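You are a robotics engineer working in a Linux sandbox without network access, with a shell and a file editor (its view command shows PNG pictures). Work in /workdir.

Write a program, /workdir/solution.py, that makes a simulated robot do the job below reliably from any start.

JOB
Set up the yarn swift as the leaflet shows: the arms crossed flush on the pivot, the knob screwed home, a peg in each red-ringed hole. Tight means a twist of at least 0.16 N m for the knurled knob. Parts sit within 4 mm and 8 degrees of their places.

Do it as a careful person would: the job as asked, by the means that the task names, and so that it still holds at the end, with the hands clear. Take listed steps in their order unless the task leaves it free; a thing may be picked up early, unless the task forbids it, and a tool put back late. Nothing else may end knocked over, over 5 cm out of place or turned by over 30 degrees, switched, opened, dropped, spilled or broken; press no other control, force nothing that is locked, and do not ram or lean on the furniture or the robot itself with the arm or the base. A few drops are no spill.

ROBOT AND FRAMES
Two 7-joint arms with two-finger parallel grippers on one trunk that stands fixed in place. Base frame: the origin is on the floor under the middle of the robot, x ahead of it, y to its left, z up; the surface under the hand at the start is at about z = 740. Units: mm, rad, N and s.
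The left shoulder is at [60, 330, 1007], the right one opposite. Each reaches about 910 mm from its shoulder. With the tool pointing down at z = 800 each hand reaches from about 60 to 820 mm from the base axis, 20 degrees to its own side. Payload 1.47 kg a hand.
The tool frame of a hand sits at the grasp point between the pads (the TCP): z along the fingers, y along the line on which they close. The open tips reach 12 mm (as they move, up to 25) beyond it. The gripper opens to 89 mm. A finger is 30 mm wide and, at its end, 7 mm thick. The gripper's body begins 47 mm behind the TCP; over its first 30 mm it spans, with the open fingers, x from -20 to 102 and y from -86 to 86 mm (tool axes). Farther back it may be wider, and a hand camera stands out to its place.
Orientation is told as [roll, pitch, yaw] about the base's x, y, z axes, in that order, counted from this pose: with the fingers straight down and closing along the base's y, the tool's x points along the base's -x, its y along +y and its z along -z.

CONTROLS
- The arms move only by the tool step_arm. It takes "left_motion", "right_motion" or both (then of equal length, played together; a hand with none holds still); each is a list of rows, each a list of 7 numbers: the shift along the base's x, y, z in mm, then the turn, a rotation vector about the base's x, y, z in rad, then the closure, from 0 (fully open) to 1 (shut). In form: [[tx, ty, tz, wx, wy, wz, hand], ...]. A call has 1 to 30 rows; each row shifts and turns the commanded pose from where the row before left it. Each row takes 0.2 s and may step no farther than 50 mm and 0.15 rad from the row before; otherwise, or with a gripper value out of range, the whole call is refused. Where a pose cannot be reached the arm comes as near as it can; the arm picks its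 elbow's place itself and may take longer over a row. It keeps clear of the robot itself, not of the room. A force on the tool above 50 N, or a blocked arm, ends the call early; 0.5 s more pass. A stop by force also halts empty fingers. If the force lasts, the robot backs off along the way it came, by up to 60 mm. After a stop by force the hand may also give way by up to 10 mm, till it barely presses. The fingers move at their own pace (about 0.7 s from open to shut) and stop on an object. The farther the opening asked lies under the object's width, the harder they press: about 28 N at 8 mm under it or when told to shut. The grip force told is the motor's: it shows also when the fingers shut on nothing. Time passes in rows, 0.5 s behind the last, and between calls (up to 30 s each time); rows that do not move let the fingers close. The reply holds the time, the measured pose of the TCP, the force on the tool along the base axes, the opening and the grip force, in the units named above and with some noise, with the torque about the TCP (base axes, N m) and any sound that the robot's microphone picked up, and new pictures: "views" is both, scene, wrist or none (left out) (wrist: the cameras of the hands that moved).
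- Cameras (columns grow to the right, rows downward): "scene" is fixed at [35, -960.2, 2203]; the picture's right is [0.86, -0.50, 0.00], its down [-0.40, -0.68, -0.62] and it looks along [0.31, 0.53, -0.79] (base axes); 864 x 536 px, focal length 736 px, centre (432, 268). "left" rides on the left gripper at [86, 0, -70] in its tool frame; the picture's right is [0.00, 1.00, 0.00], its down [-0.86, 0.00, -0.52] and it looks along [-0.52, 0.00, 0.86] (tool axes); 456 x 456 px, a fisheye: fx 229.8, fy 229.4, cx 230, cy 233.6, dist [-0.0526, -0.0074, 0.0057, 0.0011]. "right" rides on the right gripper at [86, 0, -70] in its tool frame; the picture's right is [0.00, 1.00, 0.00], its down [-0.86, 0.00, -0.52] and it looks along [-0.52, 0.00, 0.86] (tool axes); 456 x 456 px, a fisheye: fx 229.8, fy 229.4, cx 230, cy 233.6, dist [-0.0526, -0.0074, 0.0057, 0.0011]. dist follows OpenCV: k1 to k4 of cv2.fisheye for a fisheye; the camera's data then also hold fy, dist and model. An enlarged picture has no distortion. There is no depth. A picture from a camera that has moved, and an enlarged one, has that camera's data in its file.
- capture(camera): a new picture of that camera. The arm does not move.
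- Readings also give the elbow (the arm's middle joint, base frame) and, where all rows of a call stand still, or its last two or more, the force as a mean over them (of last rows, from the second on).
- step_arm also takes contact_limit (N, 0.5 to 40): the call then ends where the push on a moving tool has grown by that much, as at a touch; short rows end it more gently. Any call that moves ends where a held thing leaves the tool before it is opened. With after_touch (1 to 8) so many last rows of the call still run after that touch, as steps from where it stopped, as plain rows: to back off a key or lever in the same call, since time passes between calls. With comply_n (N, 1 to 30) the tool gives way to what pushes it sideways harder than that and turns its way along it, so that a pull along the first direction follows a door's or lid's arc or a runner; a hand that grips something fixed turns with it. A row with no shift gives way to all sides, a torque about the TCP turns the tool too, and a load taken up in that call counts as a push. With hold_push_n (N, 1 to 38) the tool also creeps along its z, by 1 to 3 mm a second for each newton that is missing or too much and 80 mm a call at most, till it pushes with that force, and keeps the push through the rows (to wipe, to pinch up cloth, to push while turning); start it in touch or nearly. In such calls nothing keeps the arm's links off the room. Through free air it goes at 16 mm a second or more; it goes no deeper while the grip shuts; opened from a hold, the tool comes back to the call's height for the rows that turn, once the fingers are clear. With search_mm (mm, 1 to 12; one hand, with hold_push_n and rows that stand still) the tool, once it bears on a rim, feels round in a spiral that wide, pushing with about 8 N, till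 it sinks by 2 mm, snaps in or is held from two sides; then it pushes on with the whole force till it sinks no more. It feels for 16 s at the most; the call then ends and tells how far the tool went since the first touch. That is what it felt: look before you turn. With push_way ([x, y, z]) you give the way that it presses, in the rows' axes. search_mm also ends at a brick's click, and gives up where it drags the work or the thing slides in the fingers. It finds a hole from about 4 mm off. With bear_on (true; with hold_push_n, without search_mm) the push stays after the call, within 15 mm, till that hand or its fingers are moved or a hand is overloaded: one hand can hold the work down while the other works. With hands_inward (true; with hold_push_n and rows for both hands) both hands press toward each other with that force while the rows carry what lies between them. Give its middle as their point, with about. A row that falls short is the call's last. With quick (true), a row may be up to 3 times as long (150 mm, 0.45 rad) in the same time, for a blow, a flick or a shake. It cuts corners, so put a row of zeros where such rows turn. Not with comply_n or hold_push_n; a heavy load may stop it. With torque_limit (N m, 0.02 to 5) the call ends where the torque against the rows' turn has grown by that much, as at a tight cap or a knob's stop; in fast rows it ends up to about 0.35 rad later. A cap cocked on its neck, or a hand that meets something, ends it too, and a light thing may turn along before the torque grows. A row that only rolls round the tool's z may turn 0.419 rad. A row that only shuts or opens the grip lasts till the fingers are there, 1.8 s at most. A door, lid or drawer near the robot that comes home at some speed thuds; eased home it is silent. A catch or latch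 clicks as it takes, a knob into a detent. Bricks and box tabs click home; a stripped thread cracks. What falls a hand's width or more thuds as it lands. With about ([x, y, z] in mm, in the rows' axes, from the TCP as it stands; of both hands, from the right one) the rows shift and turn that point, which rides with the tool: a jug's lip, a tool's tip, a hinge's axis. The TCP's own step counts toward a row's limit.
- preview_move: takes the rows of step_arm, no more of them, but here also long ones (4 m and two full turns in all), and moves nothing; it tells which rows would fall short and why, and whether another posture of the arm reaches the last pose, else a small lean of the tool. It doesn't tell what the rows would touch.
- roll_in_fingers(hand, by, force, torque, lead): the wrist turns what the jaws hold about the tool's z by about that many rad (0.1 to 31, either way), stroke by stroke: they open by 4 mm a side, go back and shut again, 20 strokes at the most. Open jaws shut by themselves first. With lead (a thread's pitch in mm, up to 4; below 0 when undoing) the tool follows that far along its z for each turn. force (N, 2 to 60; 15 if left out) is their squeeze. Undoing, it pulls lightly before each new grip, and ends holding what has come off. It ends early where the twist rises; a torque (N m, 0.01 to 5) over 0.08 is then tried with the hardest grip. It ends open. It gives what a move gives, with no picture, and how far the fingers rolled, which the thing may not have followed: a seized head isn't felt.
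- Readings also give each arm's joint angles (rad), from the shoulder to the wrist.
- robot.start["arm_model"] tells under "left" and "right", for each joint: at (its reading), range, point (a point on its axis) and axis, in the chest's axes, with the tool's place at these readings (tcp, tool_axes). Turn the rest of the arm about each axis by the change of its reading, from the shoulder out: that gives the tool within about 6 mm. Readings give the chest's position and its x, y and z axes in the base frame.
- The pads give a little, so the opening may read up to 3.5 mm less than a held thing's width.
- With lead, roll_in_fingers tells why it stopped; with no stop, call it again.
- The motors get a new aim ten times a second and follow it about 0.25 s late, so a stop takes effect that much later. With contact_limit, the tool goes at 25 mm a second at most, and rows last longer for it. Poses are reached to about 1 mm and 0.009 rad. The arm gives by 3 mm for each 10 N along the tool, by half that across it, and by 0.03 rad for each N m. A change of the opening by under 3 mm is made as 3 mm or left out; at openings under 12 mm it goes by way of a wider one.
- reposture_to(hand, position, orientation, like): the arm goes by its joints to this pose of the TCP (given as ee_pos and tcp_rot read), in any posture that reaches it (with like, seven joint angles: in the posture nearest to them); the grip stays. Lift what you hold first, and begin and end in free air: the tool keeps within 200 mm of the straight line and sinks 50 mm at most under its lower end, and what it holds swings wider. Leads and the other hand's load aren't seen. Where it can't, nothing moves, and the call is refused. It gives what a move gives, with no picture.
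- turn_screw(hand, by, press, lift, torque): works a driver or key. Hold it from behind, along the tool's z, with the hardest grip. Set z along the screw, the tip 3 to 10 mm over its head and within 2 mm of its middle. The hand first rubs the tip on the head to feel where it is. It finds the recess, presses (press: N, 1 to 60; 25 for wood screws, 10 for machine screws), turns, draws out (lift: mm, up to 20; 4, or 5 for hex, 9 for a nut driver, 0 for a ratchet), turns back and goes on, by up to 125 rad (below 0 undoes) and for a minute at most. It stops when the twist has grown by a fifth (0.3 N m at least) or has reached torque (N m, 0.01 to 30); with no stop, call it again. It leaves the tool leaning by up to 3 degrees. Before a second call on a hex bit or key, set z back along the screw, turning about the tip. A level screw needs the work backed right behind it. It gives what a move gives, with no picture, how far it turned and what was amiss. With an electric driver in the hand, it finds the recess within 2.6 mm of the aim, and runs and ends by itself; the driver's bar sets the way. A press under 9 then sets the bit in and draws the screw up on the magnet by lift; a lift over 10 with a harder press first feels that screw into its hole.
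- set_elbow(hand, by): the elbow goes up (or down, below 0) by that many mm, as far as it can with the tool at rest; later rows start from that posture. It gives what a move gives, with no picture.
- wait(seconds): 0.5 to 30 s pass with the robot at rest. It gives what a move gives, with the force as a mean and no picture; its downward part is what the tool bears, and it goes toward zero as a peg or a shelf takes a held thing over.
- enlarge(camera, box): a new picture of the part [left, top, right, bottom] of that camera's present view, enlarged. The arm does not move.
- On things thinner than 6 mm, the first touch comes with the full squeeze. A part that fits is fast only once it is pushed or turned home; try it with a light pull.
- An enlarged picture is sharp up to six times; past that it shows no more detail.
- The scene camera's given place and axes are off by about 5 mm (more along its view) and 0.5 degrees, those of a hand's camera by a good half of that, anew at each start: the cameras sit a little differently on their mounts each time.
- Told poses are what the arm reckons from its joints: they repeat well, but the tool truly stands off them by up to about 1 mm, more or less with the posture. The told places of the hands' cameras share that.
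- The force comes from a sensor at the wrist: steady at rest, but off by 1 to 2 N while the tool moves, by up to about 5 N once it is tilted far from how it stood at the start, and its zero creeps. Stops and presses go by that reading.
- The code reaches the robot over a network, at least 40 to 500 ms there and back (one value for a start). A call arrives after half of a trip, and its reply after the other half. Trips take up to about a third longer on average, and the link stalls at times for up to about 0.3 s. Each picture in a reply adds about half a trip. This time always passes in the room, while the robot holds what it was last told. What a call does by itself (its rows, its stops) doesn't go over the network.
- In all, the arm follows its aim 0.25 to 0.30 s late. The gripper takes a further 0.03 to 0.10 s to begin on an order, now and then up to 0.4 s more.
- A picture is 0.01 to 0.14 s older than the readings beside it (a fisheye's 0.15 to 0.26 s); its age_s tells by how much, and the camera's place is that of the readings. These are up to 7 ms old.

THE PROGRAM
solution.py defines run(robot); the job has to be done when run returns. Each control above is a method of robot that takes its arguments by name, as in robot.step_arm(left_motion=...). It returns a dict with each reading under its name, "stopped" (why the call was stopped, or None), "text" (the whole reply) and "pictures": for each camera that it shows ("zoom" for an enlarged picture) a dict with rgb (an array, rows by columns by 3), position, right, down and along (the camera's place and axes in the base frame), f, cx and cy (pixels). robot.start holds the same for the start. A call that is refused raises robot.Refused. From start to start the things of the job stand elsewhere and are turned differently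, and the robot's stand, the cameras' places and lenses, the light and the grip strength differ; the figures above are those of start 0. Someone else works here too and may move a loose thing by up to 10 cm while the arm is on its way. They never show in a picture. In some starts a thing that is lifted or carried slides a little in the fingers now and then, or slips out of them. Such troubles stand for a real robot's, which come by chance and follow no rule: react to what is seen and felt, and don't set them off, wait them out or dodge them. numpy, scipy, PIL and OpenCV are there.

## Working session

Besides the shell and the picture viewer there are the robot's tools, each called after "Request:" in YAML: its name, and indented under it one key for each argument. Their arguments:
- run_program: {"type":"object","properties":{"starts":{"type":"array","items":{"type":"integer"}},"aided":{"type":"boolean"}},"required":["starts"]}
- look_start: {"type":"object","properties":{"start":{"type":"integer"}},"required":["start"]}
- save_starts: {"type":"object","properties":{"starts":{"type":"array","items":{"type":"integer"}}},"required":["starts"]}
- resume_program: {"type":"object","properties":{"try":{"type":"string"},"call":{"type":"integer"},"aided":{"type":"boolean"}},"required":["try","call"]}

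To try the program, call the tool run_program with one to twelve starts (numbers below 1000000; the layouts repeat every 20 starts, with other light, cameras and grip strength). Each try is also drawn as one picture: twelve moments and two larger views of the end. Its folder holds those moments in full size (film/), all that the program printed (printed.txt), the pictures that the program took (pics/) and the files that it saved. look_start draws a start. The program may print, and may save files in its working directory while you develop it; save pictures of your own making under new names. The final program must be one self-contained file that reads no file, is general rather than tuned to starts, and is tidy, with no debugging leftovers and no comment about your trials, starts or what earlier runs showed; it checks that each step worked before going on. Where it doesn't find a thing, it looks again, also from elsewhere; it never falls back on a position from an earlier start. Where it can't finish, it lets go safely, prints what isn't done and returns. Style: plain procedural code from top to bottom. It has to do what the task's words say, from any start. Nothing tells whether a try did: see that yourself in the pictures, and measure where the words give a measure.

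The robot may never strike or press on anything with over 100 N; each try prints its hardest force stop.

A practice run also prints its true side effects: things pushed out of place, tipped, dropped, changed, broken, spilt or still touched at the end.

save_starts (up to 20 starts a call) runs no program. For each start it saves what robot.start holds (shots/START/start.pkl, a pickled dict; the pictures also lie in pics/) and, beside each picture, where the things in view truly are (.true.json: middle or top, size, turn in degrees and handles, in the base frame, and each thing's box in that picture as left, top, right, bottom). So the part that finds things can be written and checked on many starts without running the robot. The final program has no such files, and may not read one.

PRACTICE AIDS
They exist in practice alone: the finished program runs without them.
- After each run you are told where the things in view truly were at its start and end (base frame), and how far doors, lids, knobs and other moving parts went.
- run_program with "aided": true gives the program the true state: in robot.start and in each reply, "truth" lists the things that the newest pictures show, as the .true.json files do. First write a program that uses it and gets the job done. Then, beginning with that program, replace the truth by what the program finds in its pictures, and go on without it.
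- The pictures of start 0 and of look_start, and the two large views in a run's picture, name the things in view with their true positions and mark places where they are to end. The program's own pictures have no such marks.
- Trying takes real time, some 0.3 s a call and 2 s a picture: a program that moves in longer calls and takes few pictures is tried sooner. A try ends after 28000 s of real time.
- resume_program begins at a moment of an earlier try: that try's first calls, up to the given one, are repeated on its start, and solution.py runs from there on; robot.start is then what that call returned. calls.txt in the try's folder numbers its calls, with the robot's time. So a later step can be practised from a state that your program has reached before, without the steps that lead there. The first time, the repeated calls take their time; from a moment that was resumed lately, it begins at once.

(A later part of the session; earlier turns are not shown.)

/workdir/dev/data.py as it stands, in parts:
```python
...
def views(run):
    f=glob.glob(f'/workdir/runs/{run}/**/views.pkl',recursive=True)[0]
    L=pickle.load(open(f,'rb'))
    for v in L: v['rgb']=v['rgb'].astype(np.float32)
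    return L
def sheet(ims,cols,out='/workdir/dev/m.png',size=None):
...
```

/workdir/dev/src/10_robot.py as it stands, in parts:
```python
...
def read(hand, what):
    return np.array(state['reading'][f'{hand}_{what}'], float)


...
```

View /workdir/dev/m.png

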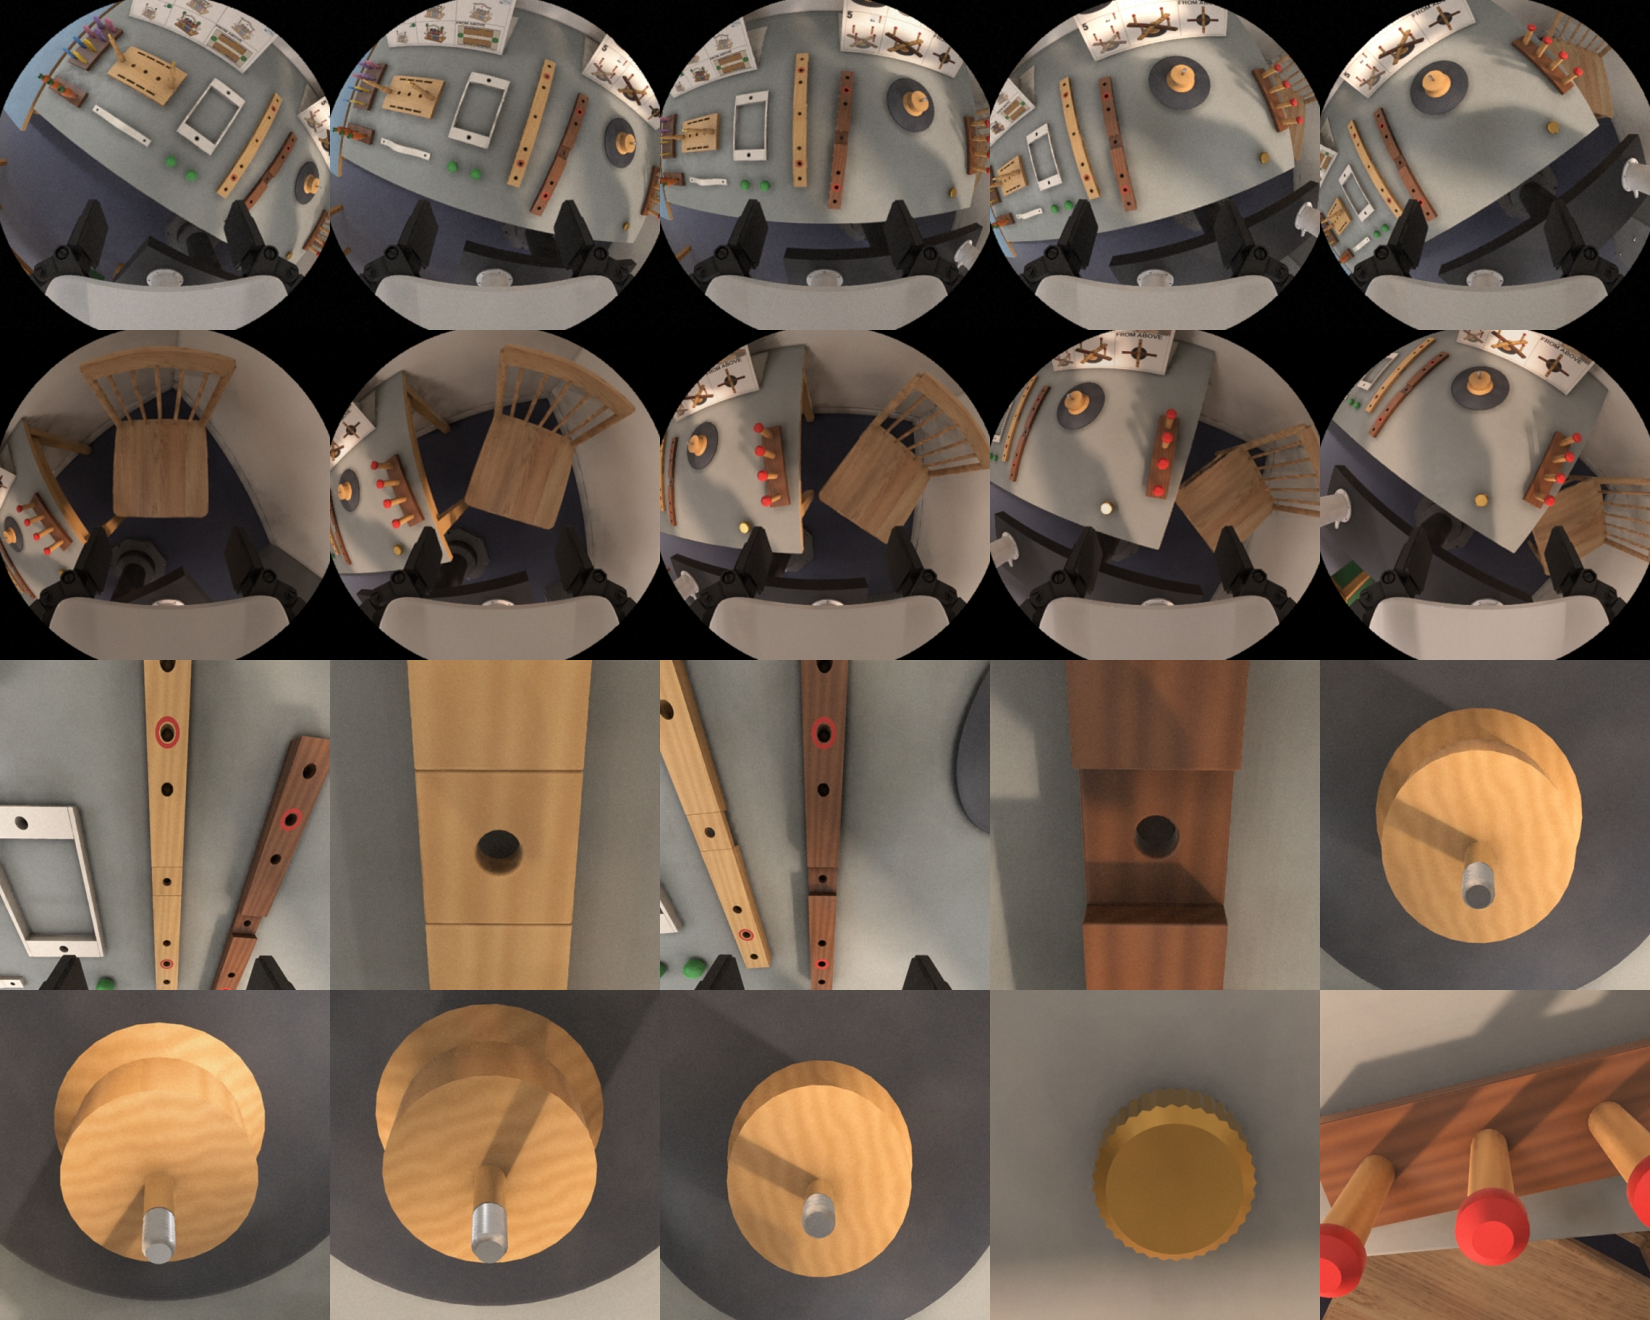

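```bash
cd /workdir; ls dev dev/src runs
```

```text
dev:
c1.py
data.py
e1.py
e2.py
e3.py
e4.py
e5.py
e6.py
lib0.py
m.png
meas.py
mont.py
ov.py
scenes0.png
scenes1.png
scenes2.png
scenes3.png
scenes4.png
src

dev/src:
10_robot.py

runs:
002_start0
003_start0
004_start9
005_start9
006_start9
007_start9
008_start9
009_start9
010_start12
010_start5
011_start0
011_start1
011_start2
011_start3
011_start4
011_start6
011_start7
011_start8
011_start9
```

```bash
cd /workdir; cat dev/src/10_robot.py; cat dev/c1.py; cat dev/data.py; cat dev/mont.py
```

```text
"""Assemble the yarn swift: dark arm, pale arm, knob, then a peg in each ringed hole."""
import numpy as np
import cv2
from scipy.spatial.transform import Rotation

HANDS = ('left', 'right')
UP = np.array([0.0, 0.0, 1.0])
TABLE = 740.0

# The robot (mm, rad).
TOOL_DOWN = np.diag([-1.0, 1.0, -1.0])
FULL_OPEN = 88.9
WRIST_BEHIND, WRIST_ASIDE, WRIST_REACH = 246.6, 76.3, 638.0
TWIST_RANGE = 2.6

state = {}


# ---------------------------------------------------------------- geometry

def frame(position=(0, 0, 0), axes=np.eye(3)):
    pose = np.eye(4)
    pose[:3, :3], pose[:3, 3] = axes, position
    return pose


def turn(vector):
    return Rotation.from_rotvec(vector).as_matrix()


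def turn_vector(axes):
    return Rotation.from_matrix(axes).as_rotvec()


def unit(vector):
    return vector / (np.linalg.norm(vector, axis=-1, keepdims=True) + 1e-12)


def heading(angle):
    return np.array([np.cos(angle), np.sin(angle), 0.0])


def bearing(vector):
    return np.arctan2(vector[1], vector[0])


def wrap(angle, period=2 * np.pi):
    return (angle + period / 2) % period - period / 2


def to_world(pose, points):
    return np.asarray(points) @ pose[:3, :3].T + pose[:3, 3]


def to_local(pose, points):
    return (np.asarray(points) - pose[:3, 3]) @ pose[:3, :3]


def shifted(pose, shift):
    return frame(pose[:3, 3] + shift, pose[:3, :3])


def apart(one, other):
    """Level distance between two poses."""
    return np.linalg.norm(one[:2, 3] - other[:2, 3])


def swing_between(start, end):
    """The shortest turn that takes one unit vector to another, as a rotation vector."""
    cross = np.cross(start, end)
    return unit(cross) * np.arctan2(np.linalg.norm(cross), start @ end)


def tool_axes(facing, lean=0.0):
    """Fingers down, the camera on the side `facing`; a lean raises the camera."""
    return turn(UP * (facing + np.pi)) @ TOOL_DOWN @ turn([0, lean, 0])


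# ---------------------------------------------------------------- the arms

def wrist_line(hand, pose):
    """From the shoulder to where the tool's axis passes the wrist."""
    return pose[:3, 3] - WRIST_BEHIND * pose[:3, 2] - state['shoulder'][hand]


def swing_and_twist(hand, pose):
    """The tool's tilt from straight down, and the camera's side counted from straight outward."""
    swing = swing_between(-UP, pose[:3, 2])
    facing = bearing(turn(-swing) @ pose[:3, 0])
    return swing, wrap(facing - bearing(wrist_line(hand, pose)))


def reach_margin(hand, pose):
    """How far (roughly in mm) a tool pose lies inside what the arm does in its plain posture."""
    line, along = wrist_line(hand, pose), pose[:3, 2]
    stretch = np.linalg.norm(line - WRIST_ASIDE * unit(line - (line @ along) * along))
    level = np.linalg.norm(line[:2])
    twist = swing_and_twist(hand, pose)[1]
    forearm = np.arctan2(line[2], level - WRIST_ASIDE) - np.arccos(min(stretch / 650, 1.0)) - 0.22
    forearm = np.cos(forearm) * heading(bearing(line)) + np.sin(forearm) * UP
    wrist_bend = np.arccos(np.clip(forearm @ along, -1, 1))
    return min(WRIST_REACH - stretch, level - 230, 200 * (TWIST_RANGE - abs(twist)),
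               200 * (wrist_bend - 0.3))


def poses_between(hand, start, goal, count, start_twist=None):
    """Poses on the straight way to the goal; the wrist turns through the middle of its range."""
    (swing0, twist0), (swing1, twist1) = swing_and_twist(hand, start), swing_and_twist(hand, goal)
    facing0 = bearing(wrist_line(hand, start)) + (twist0 if start_twist is None else start_twist)
    facing1 = bearing(wrist_line(hand, goal)) + twist1
    return [frame(start[:3, 3] + share * (goal[:3, 3] - start[:3, 3]),
                  turn(swing0 + share * (swing1 - swing0))
                  @ tool_axes(facing0 + share * (facing1 - facing0)))
            for share in np.linspace(0, 1, count + 1)[1:]]


def read(hand, what):
    return np.array(state['reading'][f'{hand}_{what}'], float)


def tool_pose(hand):
    axes = Rotation.from_euler('xyz', read(hand, 'tcp_rot')).as_matrix() @ TOOL_DOWN
    return frame(read(hand, 'ee_pos'), axes)


def wrist_twist(hand):
    """The twist of the present aim, on the side where the last joint really stands."""
    joint = read(hand, 'joint angles')[6] * (1 if hand == 'left' else -1)
    return joint + wrap(swing_and_twist(hand, state['aim'][hand])[1] - joint)


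def play(hand, poses, **options):
    """Lead one hand through the poses, a row each. Tells why it stopped, or None."""
    closure = float(np.clip(1 - state['width'][hand] / FULL_OPEN, 0, 1))
    for first in range(0, len(poses), 30):
        rows, last = [], state['aim'][hand]
        for pose in poses[first:first + 30]:
            step = [*(pose[:3, 3] - last[:3, 3]), *turn_vector(pose[:3, :3] @ last[:3, :3].T)]
            rows.append([round(float(value), 6) + 0.0 for value in step] + [closure])
            last = pose
        reply = state['reading'] = state['robot'].step_arm(**{hand + '_motion': rows}, **options)
        stop = reply['stopped'] or ('out of reach' if 'out of reach' in reply['text'] else None)
        state['aim'][hand] = tool_pose(hand) if stop else last
        if stop:
            return stop
    return None


def move(hand, goal, step=35.0, rest=0, **options):
    """Go straight to a tool pose, then stand still for `rest` rows."""
    start, twist = state['aim'][hand], wrist_twist(hand)
    way = [start] + poses_between(hand, start, goal, 4, twist)
    angle = max(np.linalg.norm(turn_vector(b[:3, :3] @ a[:3, :3].T)) for a, b in zip(way, way[1:]))
    length = np.linalg.norm(goal[:3, 3] - start[:3, 3])
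    count = max(1, int(np.ceil(max(length / step, 4 * angle / 0.13))))
    return play(hand, poses_between(hand, start, goal, count, twist) + [goal] * rest, **options)


def set_fingers(hand, width):
    state['width'][hand] = width
    play(hand, [state['aim'][hand]] * 3)
    return float(read(hand, 'width'))


def finger_reach(width):
    """How far the finger tips stand beyond the TCP at this opening."""
    return np.sqrt(55.0 ** 2 - (width / 2 - 9.0) ** 2) - 30.0


def level_elbow(hand):
    if abs(read(hand, 'joint angles')[2]) > 0.45:
        state['reading'] = state['robot'].set_elbow(hand=hand, by=200)
        state['aim'][hand] = tool_pose(hand)


def high_pose(hand, azimuth, radius, lean=0.0):
    """A pose high above the table, at a bearing and distance from the shoulder."""
    place = state['shoulder'][hand] + radius * heading(azimuth)
    return frame([place[0], place[1], TABLE + 320], tool_axes(azimuth, lean))


def park_pose(hand):
    return high_pose(hand, 1.0 if hand == 'left' else -1.0, 340)


# ---------------------------------------------------------------- pictures

def camera_pose(picture):
    axes = np.column_stack([picture['right'], picture['down'], picture['along']])
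    return frame(picture['position'], Rotation.from_matrix(axes).as_matrix())


def make_view(picture, camera):
    view = {key: picture.get(key) for key in ('f', 'fy', 'cx', 'cy', 'dist')}
    view.update(camera=camera, told=camera_pose(picture), rgb=np.asarray(picture['rgb'], np.float32))
    view['pose'] = view['told'] @ state['camera error'][camera]
    if camera in HANDS:
        view['tool'] = view['told'] @ np.linalg.inv(state['mount'][camera])
        view['width'] = float(read(camera, 'width'))
    return view


def project(view, points):
    """Pixel places of points of the base frame."""
    x, y, z = np.moveaxis(to_local(view['pose'], points), -1, 0)
    if view['dist'] is None:
        scale = 1 / np.maximum(z, 1e-3)
    else:
        radius = np.hypot(x, y) + 1e-9
        angle = np.minimum(np.arctan2(radius, z), 1.5)
        scale = angle * np.polyval([*view['dist'][::-1], 1.0], angle ** 2) / radius
    return np.stack([view['f'] * x * scale + view['cx'],
                     (view['fy'] or view['f']) * y * scale + view['cy']], -1)


def capture(camera):
    return make_view(state['robot'].capture(camera=camera)['pictures'][camera], camera)


def close_up(hand, points):
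    """An enlarged picture of the hand's camera that takes in these points."""
    lens = dict(state['lens'][hand], pose=tool_pose(hand) @ state['mount'][hand] @ state['camera error'][hand])
    size = np.array(lens['rgb'].shape[1::-1])
    pixels = np.clip(project(lens, points), 0.13 * size, 0.87 * size)
    half = max(np.ptp(pixels, axis=0).max() / 2 + 4, size.min() / 12)
    half = min(half, 0.26 * size.min())
    middle = np.clip((pixels.min(0) + pixels.max(0)) / 2, half + 0.08 * size, 0.92 * size - half)
    box = [int(value) for value in (*(middle - half), *(middle + half))]
    return make_view(state['robot'].enlarge(camera=hand, box=box)['pictures']['zoom'], hand)


def connect(robot):
    """Take over the robot's readings, shoulders and cameras as they are at the start."""
    start = robot.start
    chest = frame(start['chest position'], np.array(start['chest axes']).T)
    state.clear()
    state.update(robot=robot, reading=start, aim={}, width={}, shoulder={}, mount={}, lens={})
    state['camera error'] = {camera: np.eye(4) for camera in HANDS + ('scene',)}
    for hand in HANDS:
        picture = start['pictures'][hand]
        state['aim'][hand], state['width'][hand] = tool_pose(hand), FULL_OPEN
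        state['shoulder'][hand] = to_world(chest, start['arm_model'][hand]['point'][1])
        state['mount'][hand] = np.linalg.inv(tool_pose(hand)) @ camera_pose(picture)
        state['lens'][hand] = make_view(picture, hand)

import pickle
LOG=[]
def keep(tag, view):
    v=dict(view); v['rgb']=v['rgb'].astype(np.uint8); v['tag']=tag; v['truth']=TR[-1]; LOG.append(v)
TR=[]
def spy(robot):
    for n in ('capture','enlarge'):
        def w(f=getattr(robot,n), **k):
            r=f(**k); TR.append(r.get('truth')); return r
        setattr(robot,n,w)
def note(h,tag):
    e=np.linalg.inv(state['aim'][h])@tool_pose(h)
    print(tag,h,np.round(e[:3,3],1),'q',read(h,'joint angles'),'tw',round(wrist_twist(h),2),'m',round(reach_margin(h,state['aim'][h])))
def run(robot):
    spy(robot); connect(robot)
    known={}
    def learn():
        ts=TR[-1] or []
        for n in set(t['name'] for t in ts):
            l=[t for t in ts if t['name']==n]
            if n!='yarn peg' or len(l)==4: known[n]=l
    TR.append(robot.start['truth']); learn()
    for h in HANDS:
        a=state['aim'][h]; s=1 if h=='left' else -1
        move(h,frame([*park_pose(h)[:2,3],1060],tool_axes(bearing(wrist_line(h,park_pose(h)))+np.clip(wrist_twist(h),-2,2))))
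        print(move(h,park_pose(h))); level_elbow(h); note(h,'park')
    keep('scene',capture('scene')); learn()
    for h in HANDS:
        s=1 if h=='left' else -1
        for az in (0.6,0.3,0,-0.3,-0.6):
            st=move(h,high_pose(h,az*s,400,0.4),rest=1)
            if st: print(st)
            keep('survey',capture(h)); learn()
        note(h,'fan'); move(h,park_pose(h))
    def best(p):
        return min(HANDS,key=lambda h:np.linalg.norm((p-state['shoulder'][h])[:2]))
    cur=[None]
    def visit(name,i,z,half,back,height,twist=0,lean=0,facing=None):
        p=np.array([*known[name][i]['centre'][:2],z]); h=best(p)
        if cur[0] not in (None,h):
            move(cur[0],shifted(state['aim'][cur[0]],[0,0,60])); move(cur[0],park_pose(cur[0]))
        cur[0]=h
        if facing is None: facing=bearing(p-state['shoulder'][h])+twist
        g=frame(p-back*heading(facing)+UP*height,tool_axes(facing,lean))
        if reach_margin(h,g)<0: print('skip',name,twist); return
        a=state['aim'][h]
        if a[2,3]<895: move(h,frame([*a[:2,3],900],a[:3,:3]))
        if g[2,3]<900: move(h,frame([*g[:2,3],900],g[:3,:3]))
        st=move(h,g,rest=1); note(h,name)
        if st: print(st)
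        keep(name+' wide',capture(h)); learn()
        p=np.array([*known[name][i]['centre'][:2],z])
        keep(name,close_up(h,p+half*np.array([[1,0,0],[-1,0,0],[0,1,0],[0,-1,0]])))
    for n in ('pale swift arm','dark swift arm'):
        f=wrap(np.radians(known[n][0]['yaw']),np.pi)
        visit(n,0,758,130,0,140,facing=f)
        visit(n,0,758,30,40,50,facing=f)
    for tw,back,ht,ln in ((0,40,80,0),(-1.5,10,65,0),(1.5,10,65,0),(0,60,50,0),(0,10,65,0.5)):
        visit('swift base',0,790,45,back,ht,tw,ln)
    visit('knurled knob',0,755,35,20,110,1.5)
    visit('yarn peg',1,810,50,20,100,1.2)
    pickle.dump(LOG,open('views.pkl','wb'))
import pickle, glob, numpy as np, cv2, os
def views(run):
    f=glob.glob(f'/workdir/runs/{run}/**/views.pkl',recursive=True)[0]
    L=pickle.load(open(f,'rb'))
    for v in L: v['rgb']=v['rgb'].astype(np.float32)
    return L
def sheet(ims,cols,out='/workdir/dev/m.png',size=None):
    ims=[np.clip(m,0,255).astype(np.uint8) for m in ims]
    if size: ims=[cv2.resize(m,None,fx=size/max(m.shape[:2]),fy=size/max(m.shape[:2]),interpolation=cv2.INTER_AREA) for m in ims]
    ims=[m if m.ndim==3 else np.dstack([m]*3) for m in ims]
    H=max(m.shape[0] for m in ims); W=max(m.shape[1] for m in ims)
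    ims=[np.pad(m,((0,H-m.shape[0]),(0,W-m.shape[1]),(0,0))) for m in ims]
    while len(ims)%cols: ims.append(np.zeros_like(ims[0]))
    cv2.imwrite(out,np.vstack([np.hstack(ims[i:i+cols]) for i in range(0,len(ims),cols)])[...,::-1])
import sys, glob, numpy as np, cv2
# usage: mont.py out cols size files...
out, cols, size = sys.argv[1], int(sys.argv[2]), int(sys.argv[3])
ims=[]
for f in sys.argv[4:]:
    m=cv2.imread(f); s=size/max(m.shape[:2]); m=cv2.resize(m,None,fx=s,fy=s,interpolation=cv2.INTER_AREA)
    t=np.zeros((size,size,3),np.uint8); t[:m.shape[0],:m.shape[1]]=m[:size,:size]
    cv2.putText(t,f.split('/')[-1][:-4],(3,14),0,0.45,(0,255,255),1); ims.append(t)
while len(ims)%cols: ims.append(np.zeros_like(ims[0]))
cv2.imwrite(out,np.vstack([np.hstack(ims[i:i+cols]) for i in range(0,len(ims),cols)]))
```

View /workdir/start0/pics/000_scene.png

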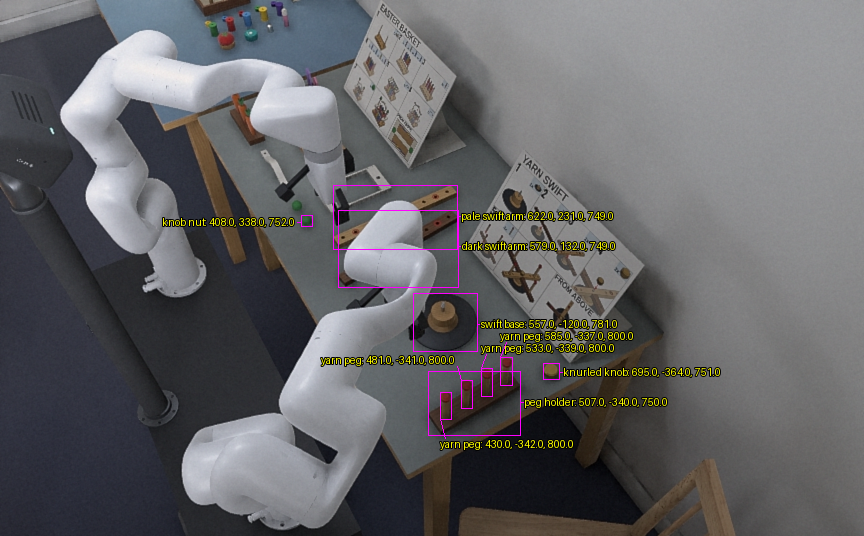

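```bash
cd /workdir/dev; cat > t.py <<'E'
from data import *
L=views('011_start0')
for i,v in enumerate(L): print(i,v['tag'],v['camera'],v['rgb'].shape,round(v['f']),np.round(v['told'][:3,3]))
sheet([v['rgb'] for v in L if v['tag'] not in('scene','survey') and 'wide' not in v['tag']],4,size=400)
import json
print(json.dumps(L[0]['truth'])[:3000])
E
python t.py
```

```text
0 scene scene (536, 864, 3) 736 [  35. -960. 2203.]
1 survey left (456, 456, 3) 230 [ 433.  585. 1157.]
2 survey left (456, 456, 3) 230 [ 492.  464. 1156.]
3 survey left (456, 456, 3) 230 [ 512.  330. 1157.]
4 survey left (456, 456, 3) 230 [ 491.  197. 1157.]
5 survey left (456, 456, 3) 230 [ 432.   75. 1157.]
6 survey right (456, 456, 3) 230 [ 434. -584. 1157.]
7 survey right (456, 456, 3) 230 [ 492. -464. 1158.]
8 survey right (456, 456, 3) 230 [ 513. -329. 1158.]
9 survey right (456, 456, 3) 230 [ 492. -196. 1158.]
10 survey right (456, 456, 3) 230 [ 434.  -73. 1158.]
11 pale swift arm wide left (456, 456, 3) 230 [706. 233. 967.]
12 pale swift arm left (456, 456, 3) 280 [706. 233. 967.]
13 pale swift arm wide left (456, 456, 3) 230 [666. 232. 876.]
14 pale swift arm left (456, 456, 3) 803 [666. 232. 877.]
15 dark swift arm wide left (456, 456, 3) 230 [662. 142. 967.]
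16 dark swift arm left (456, 456, 3) 281 [662. 142. 967.]
17 dark swift arm wide left (456, 456, 3) 230 [622. 138. 877.]
18 dark swift arm left (456, 456, 3) 812 [622. 138. 877.]
19 swift base wide right (456, 456, 3) 230 [ 601. -101.  940.]
20 swift base right (456, 456, 3) 699 [ 600. -101.  940.]
21 swift base wide right (456, 456, 3) 230 [ 592. -187.  924.]
22 swift base right (456, 456, 3) 776 [ 592. -187.  924.]
23 swift base wide right (456, 456, 3) 230 [532. -47. 925.]
24 swift base right (456, 456, 3) 728 [532. -47. 925.]
25 swift base wide right (456, 456, 3) 230 [ 581. -110.  910.]
26 swift base right (456, 456, 3) 480 [ 581. -110.  910.]
27 knurled knob wide right (456, 456, 3) 230 [ 703. -298.  935.]
28 knurled knob right (456, 456, 3) 1053 [ 703. -298.  935.]
29 yarn peg wide right (456, 456, 3) 230 [ 506. -280.  980.]
30 yarn peg right (456, 456, 3) 758 [ 506. -280.  980.]
[{"name": "swift base", "centre": [557.0, -120.0, 781.0], "size": [164.0, 164.0, 82.0], "yaw": 3.0, "tilt": 0, "foot_top_z": [740.0, 822.0]}, {"name": "dark swift arm", "centre": [579.0, 132.0, 749.0], "size": [360.0, 32.0, 18.0], "yaw": -173.0, "tilt": 0, "foot_top_z": [740.0, 758.0]}, {"name": "pale swift arm", "centre": [622.0, 231.0, 749.0], "size": [360.0, 32.0, 18.0], "yaw": 1.0, "tilt": 0, "foot_top_z": [740.0, 758.0]}, {"name": "yarn peg", "centre": [430.0, -342.0, 800.0], "size": [22.0, 22.0, 106.0], "yaw": -88.0, "tilt": 0, "foot_top_z": [747.0, 853.0]}, {"name": "yarn peg", "centre": [481.0, -341.0, 800.0], "size": [22.0, 22.0, 106.0], "yaw": -88.0, "tilt": 0, "foot_top_z": [747.0, 853.0]}, {"name": "yarn peg", "centre": [533.0, -339.0, 800.0], "size": [22.0, 22.0, 106.0], "yaw": -88.0, "tilt": 0, "foot_top_z": [747.0, 853.0]}, {"name": "yarn peg", "centre": [585.0, -337.0, 800.0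], "size": [22.0, 22.0, 106.0], "yaw": -88.0, "tilt": 0, "foot_top_z": [747.0, 853.0]}, {"name": "knurled knob", "centre": [695.0, -364.0, 751.0], "size": [34.0, 34.0, 23.0], "yaw": 166.0, "tilt": 0, "foot_top_z": [740.0, 763.0]}, {"name": "felt carrot", "centre": [413.0, 719.0, 798.0], "size": [23.0, 23.0, 103.0], "yaw": -90.0, "tilt": 0, "foot_top_z": [746.0, 849.0]}, {"name": "felt carrot", "centre": [413.0, 775.0, 798.0], "size": [23.0, 23.0, 103.0], "yaw": -90.0, "tilt": 0, "foot_top_z": [746.0, 849.0]}, {"name": "basket handle", "centre": [413.0, 560.0, 757.0], "size": [184.0, 18.0, 34.0], "yaw": -90.0, "tilt": 0, "foot_top_z": [740.0, 774.0]}, {"name": "carrot holder", "centre": [413.0, 775.0, 750.0], "size": [160.0, 48.0, 20.0], "yaw": -90.0, "tilt": 0, "foot_top_z": [740.0, 760.0]}, {"name": "knob nut", "centre": [408.0, 400.0, 752.0], "size": [27.0, 27.0, 23.0], "yaw": -90.0, "tilt": 0, "foot_top_z": [740.0, 763.0]}, {"name": "yellow picket", "centre": [512.0, 774.0, 791.0], "size": [25.0, 5.0, 91.0], "yaw": -90.0, "tilt": 0, "foot_top_z": [746.0, 837.0]}, {"name": "basket base", "centre": [563.0, 585.0, 816.0], "size": [184.0, 108.0, 152.0], "yaw": -90.0, "tilt": 0, "foot_top_z": [740.0, 892.0]}, {"name": "yellow picket", "centre": [556.0, 774.0, 791.0], "size": [25.0, 5.0, 91.0], "yaw": -90.0, "tilt": 0, "foot_top_z": [746.0, 837.0]}]
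```

View /workdir/dev/m.png

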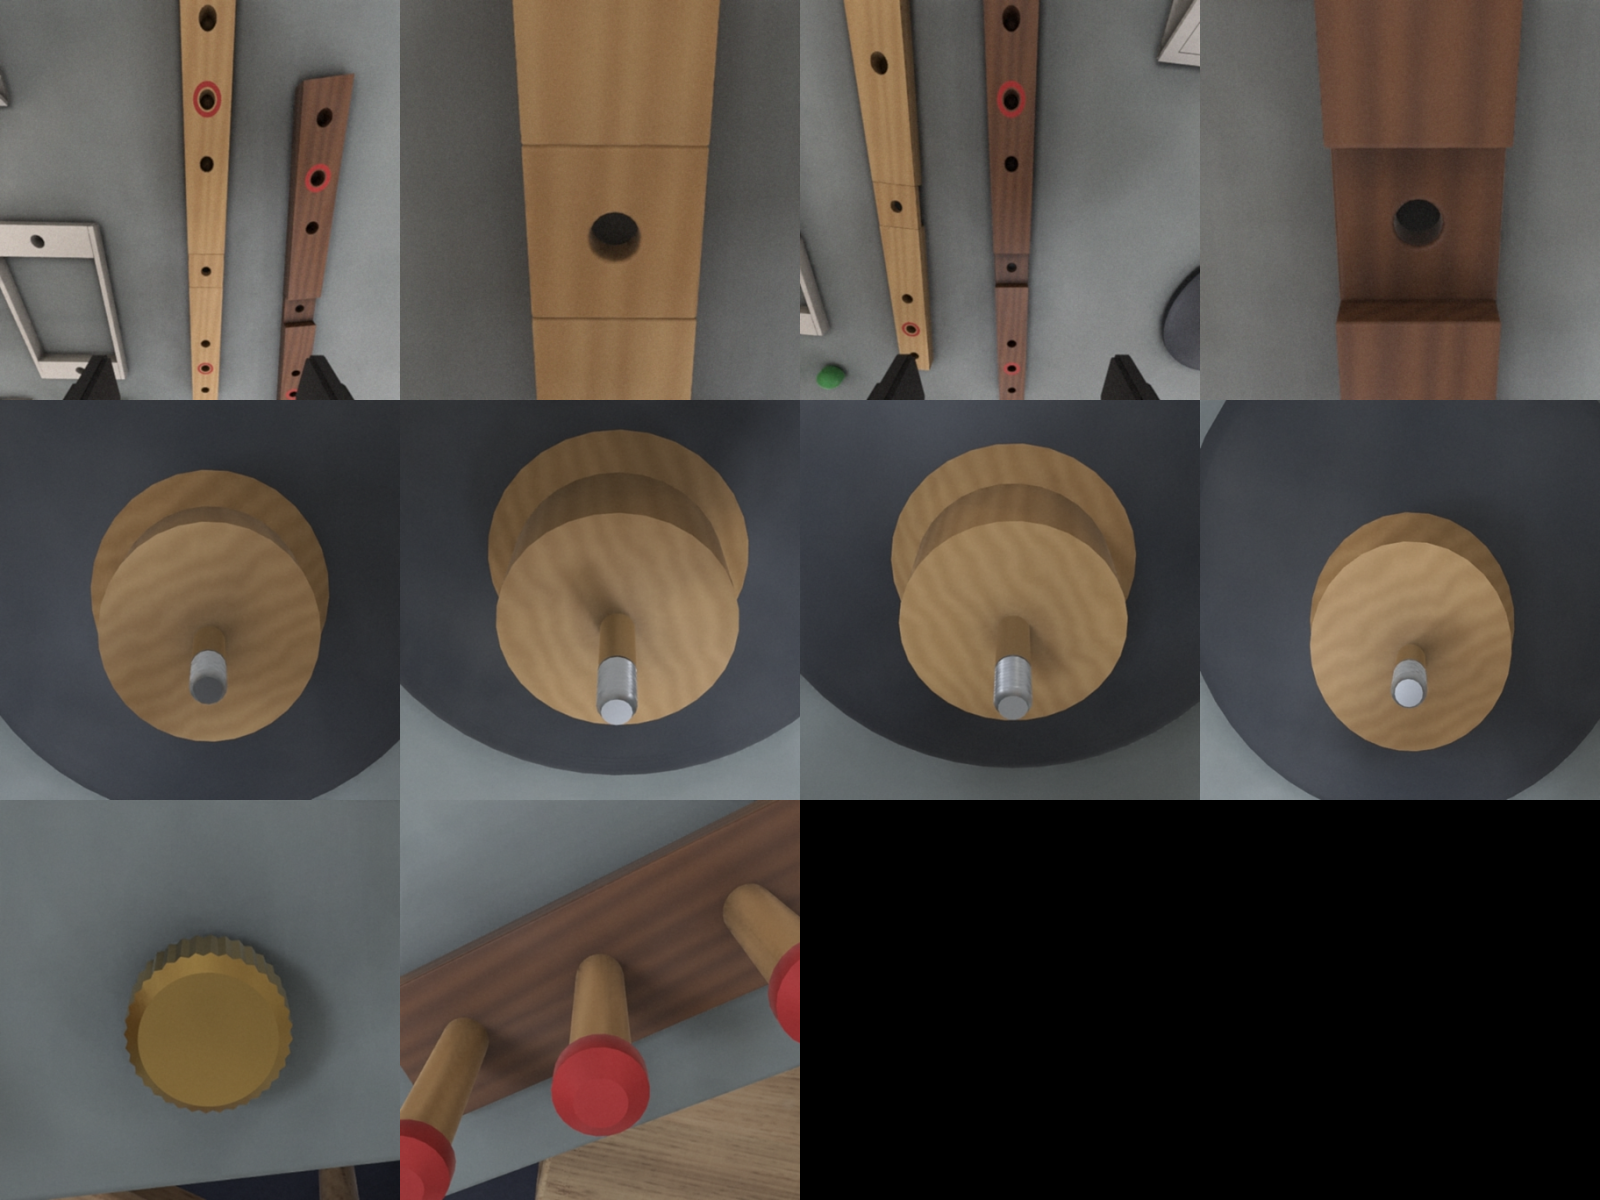

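```bash
cd /workdir/dev; cat > t.py <<'E'
from data import *
import json,glob
exec(open('src/10_robot.py').read())
runs=[os.path.basename(r) for r in sorted(glob.glob('../runs/01[01]_*'))]
names={}
ims=[]
for r in runs:
    L=views(r); ims.append(L[0]['rgb'])
    for v in L:
        for t in v['truth'] or []: names.setdefault(t['name'],set()).add((tuple(t['size']),tuple(t['foot_top_z'])))
for n,s in names.items(): print(n,s)
sheet(ims,3,size=620)
print(runs)
E
python t.py; python -c "import matplotlib; print(matplotlib.__version__)"
```

```text
swift base {((164.0, 164.0, 82.0), (740.0, 822.0))}
dark swift arm {((360.0, 32.0, 18.0), (740.0, 758.0))}
pale swift arm {((360.0, 32.0, 18.0), (740.0, 758.0))}
yarn peg {((22.0, 22.0, 106.0), (747.0, 853.0))}
knurled knob {((34.0, 34.0, 23.0), (740.0, 763.0))}
knob nut {((27.0, 27.0, 23.0), (740.0, 763.0))}
basket hoop {((184.0, 103.0, 14.0), (740.0, 754.0))}
leaflet {((420.0, 193.0, 265.0), (740.0, 1005.0))}
peg holder {((52.0, 210.0, 20.0), (740.0, 760.0))}
basket handle {((184.0, 18.0, 34.0), (740.0, 774.0))}
basket base {((184.0, 108.0, 152.0), (740.0, 892.0))}
felt carrot {((23.0, 23.0, 103.0), (746.0, 849.0))}
carrot holder {((160.0, 48.0, 20.0), (740.0, 760.0))}
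yellow picket {((25.0, 5.0, 91.0), (746.0, 837.0))}
['010_start12', '010_start5', '011_start0', '011_start1', '011_start2', '011_start3', '011_start4', '011_start6', '011_start7', '011_start8', '011_start9']Traceback (most recent call last):
  File "<string>", line 1, in <module>
    import matplotlib; print(matplotlib.__version__)
    ^^^^^^^^^^^^^^^^^
ModuleNotFoundError: No module named 'matplotlib'
```

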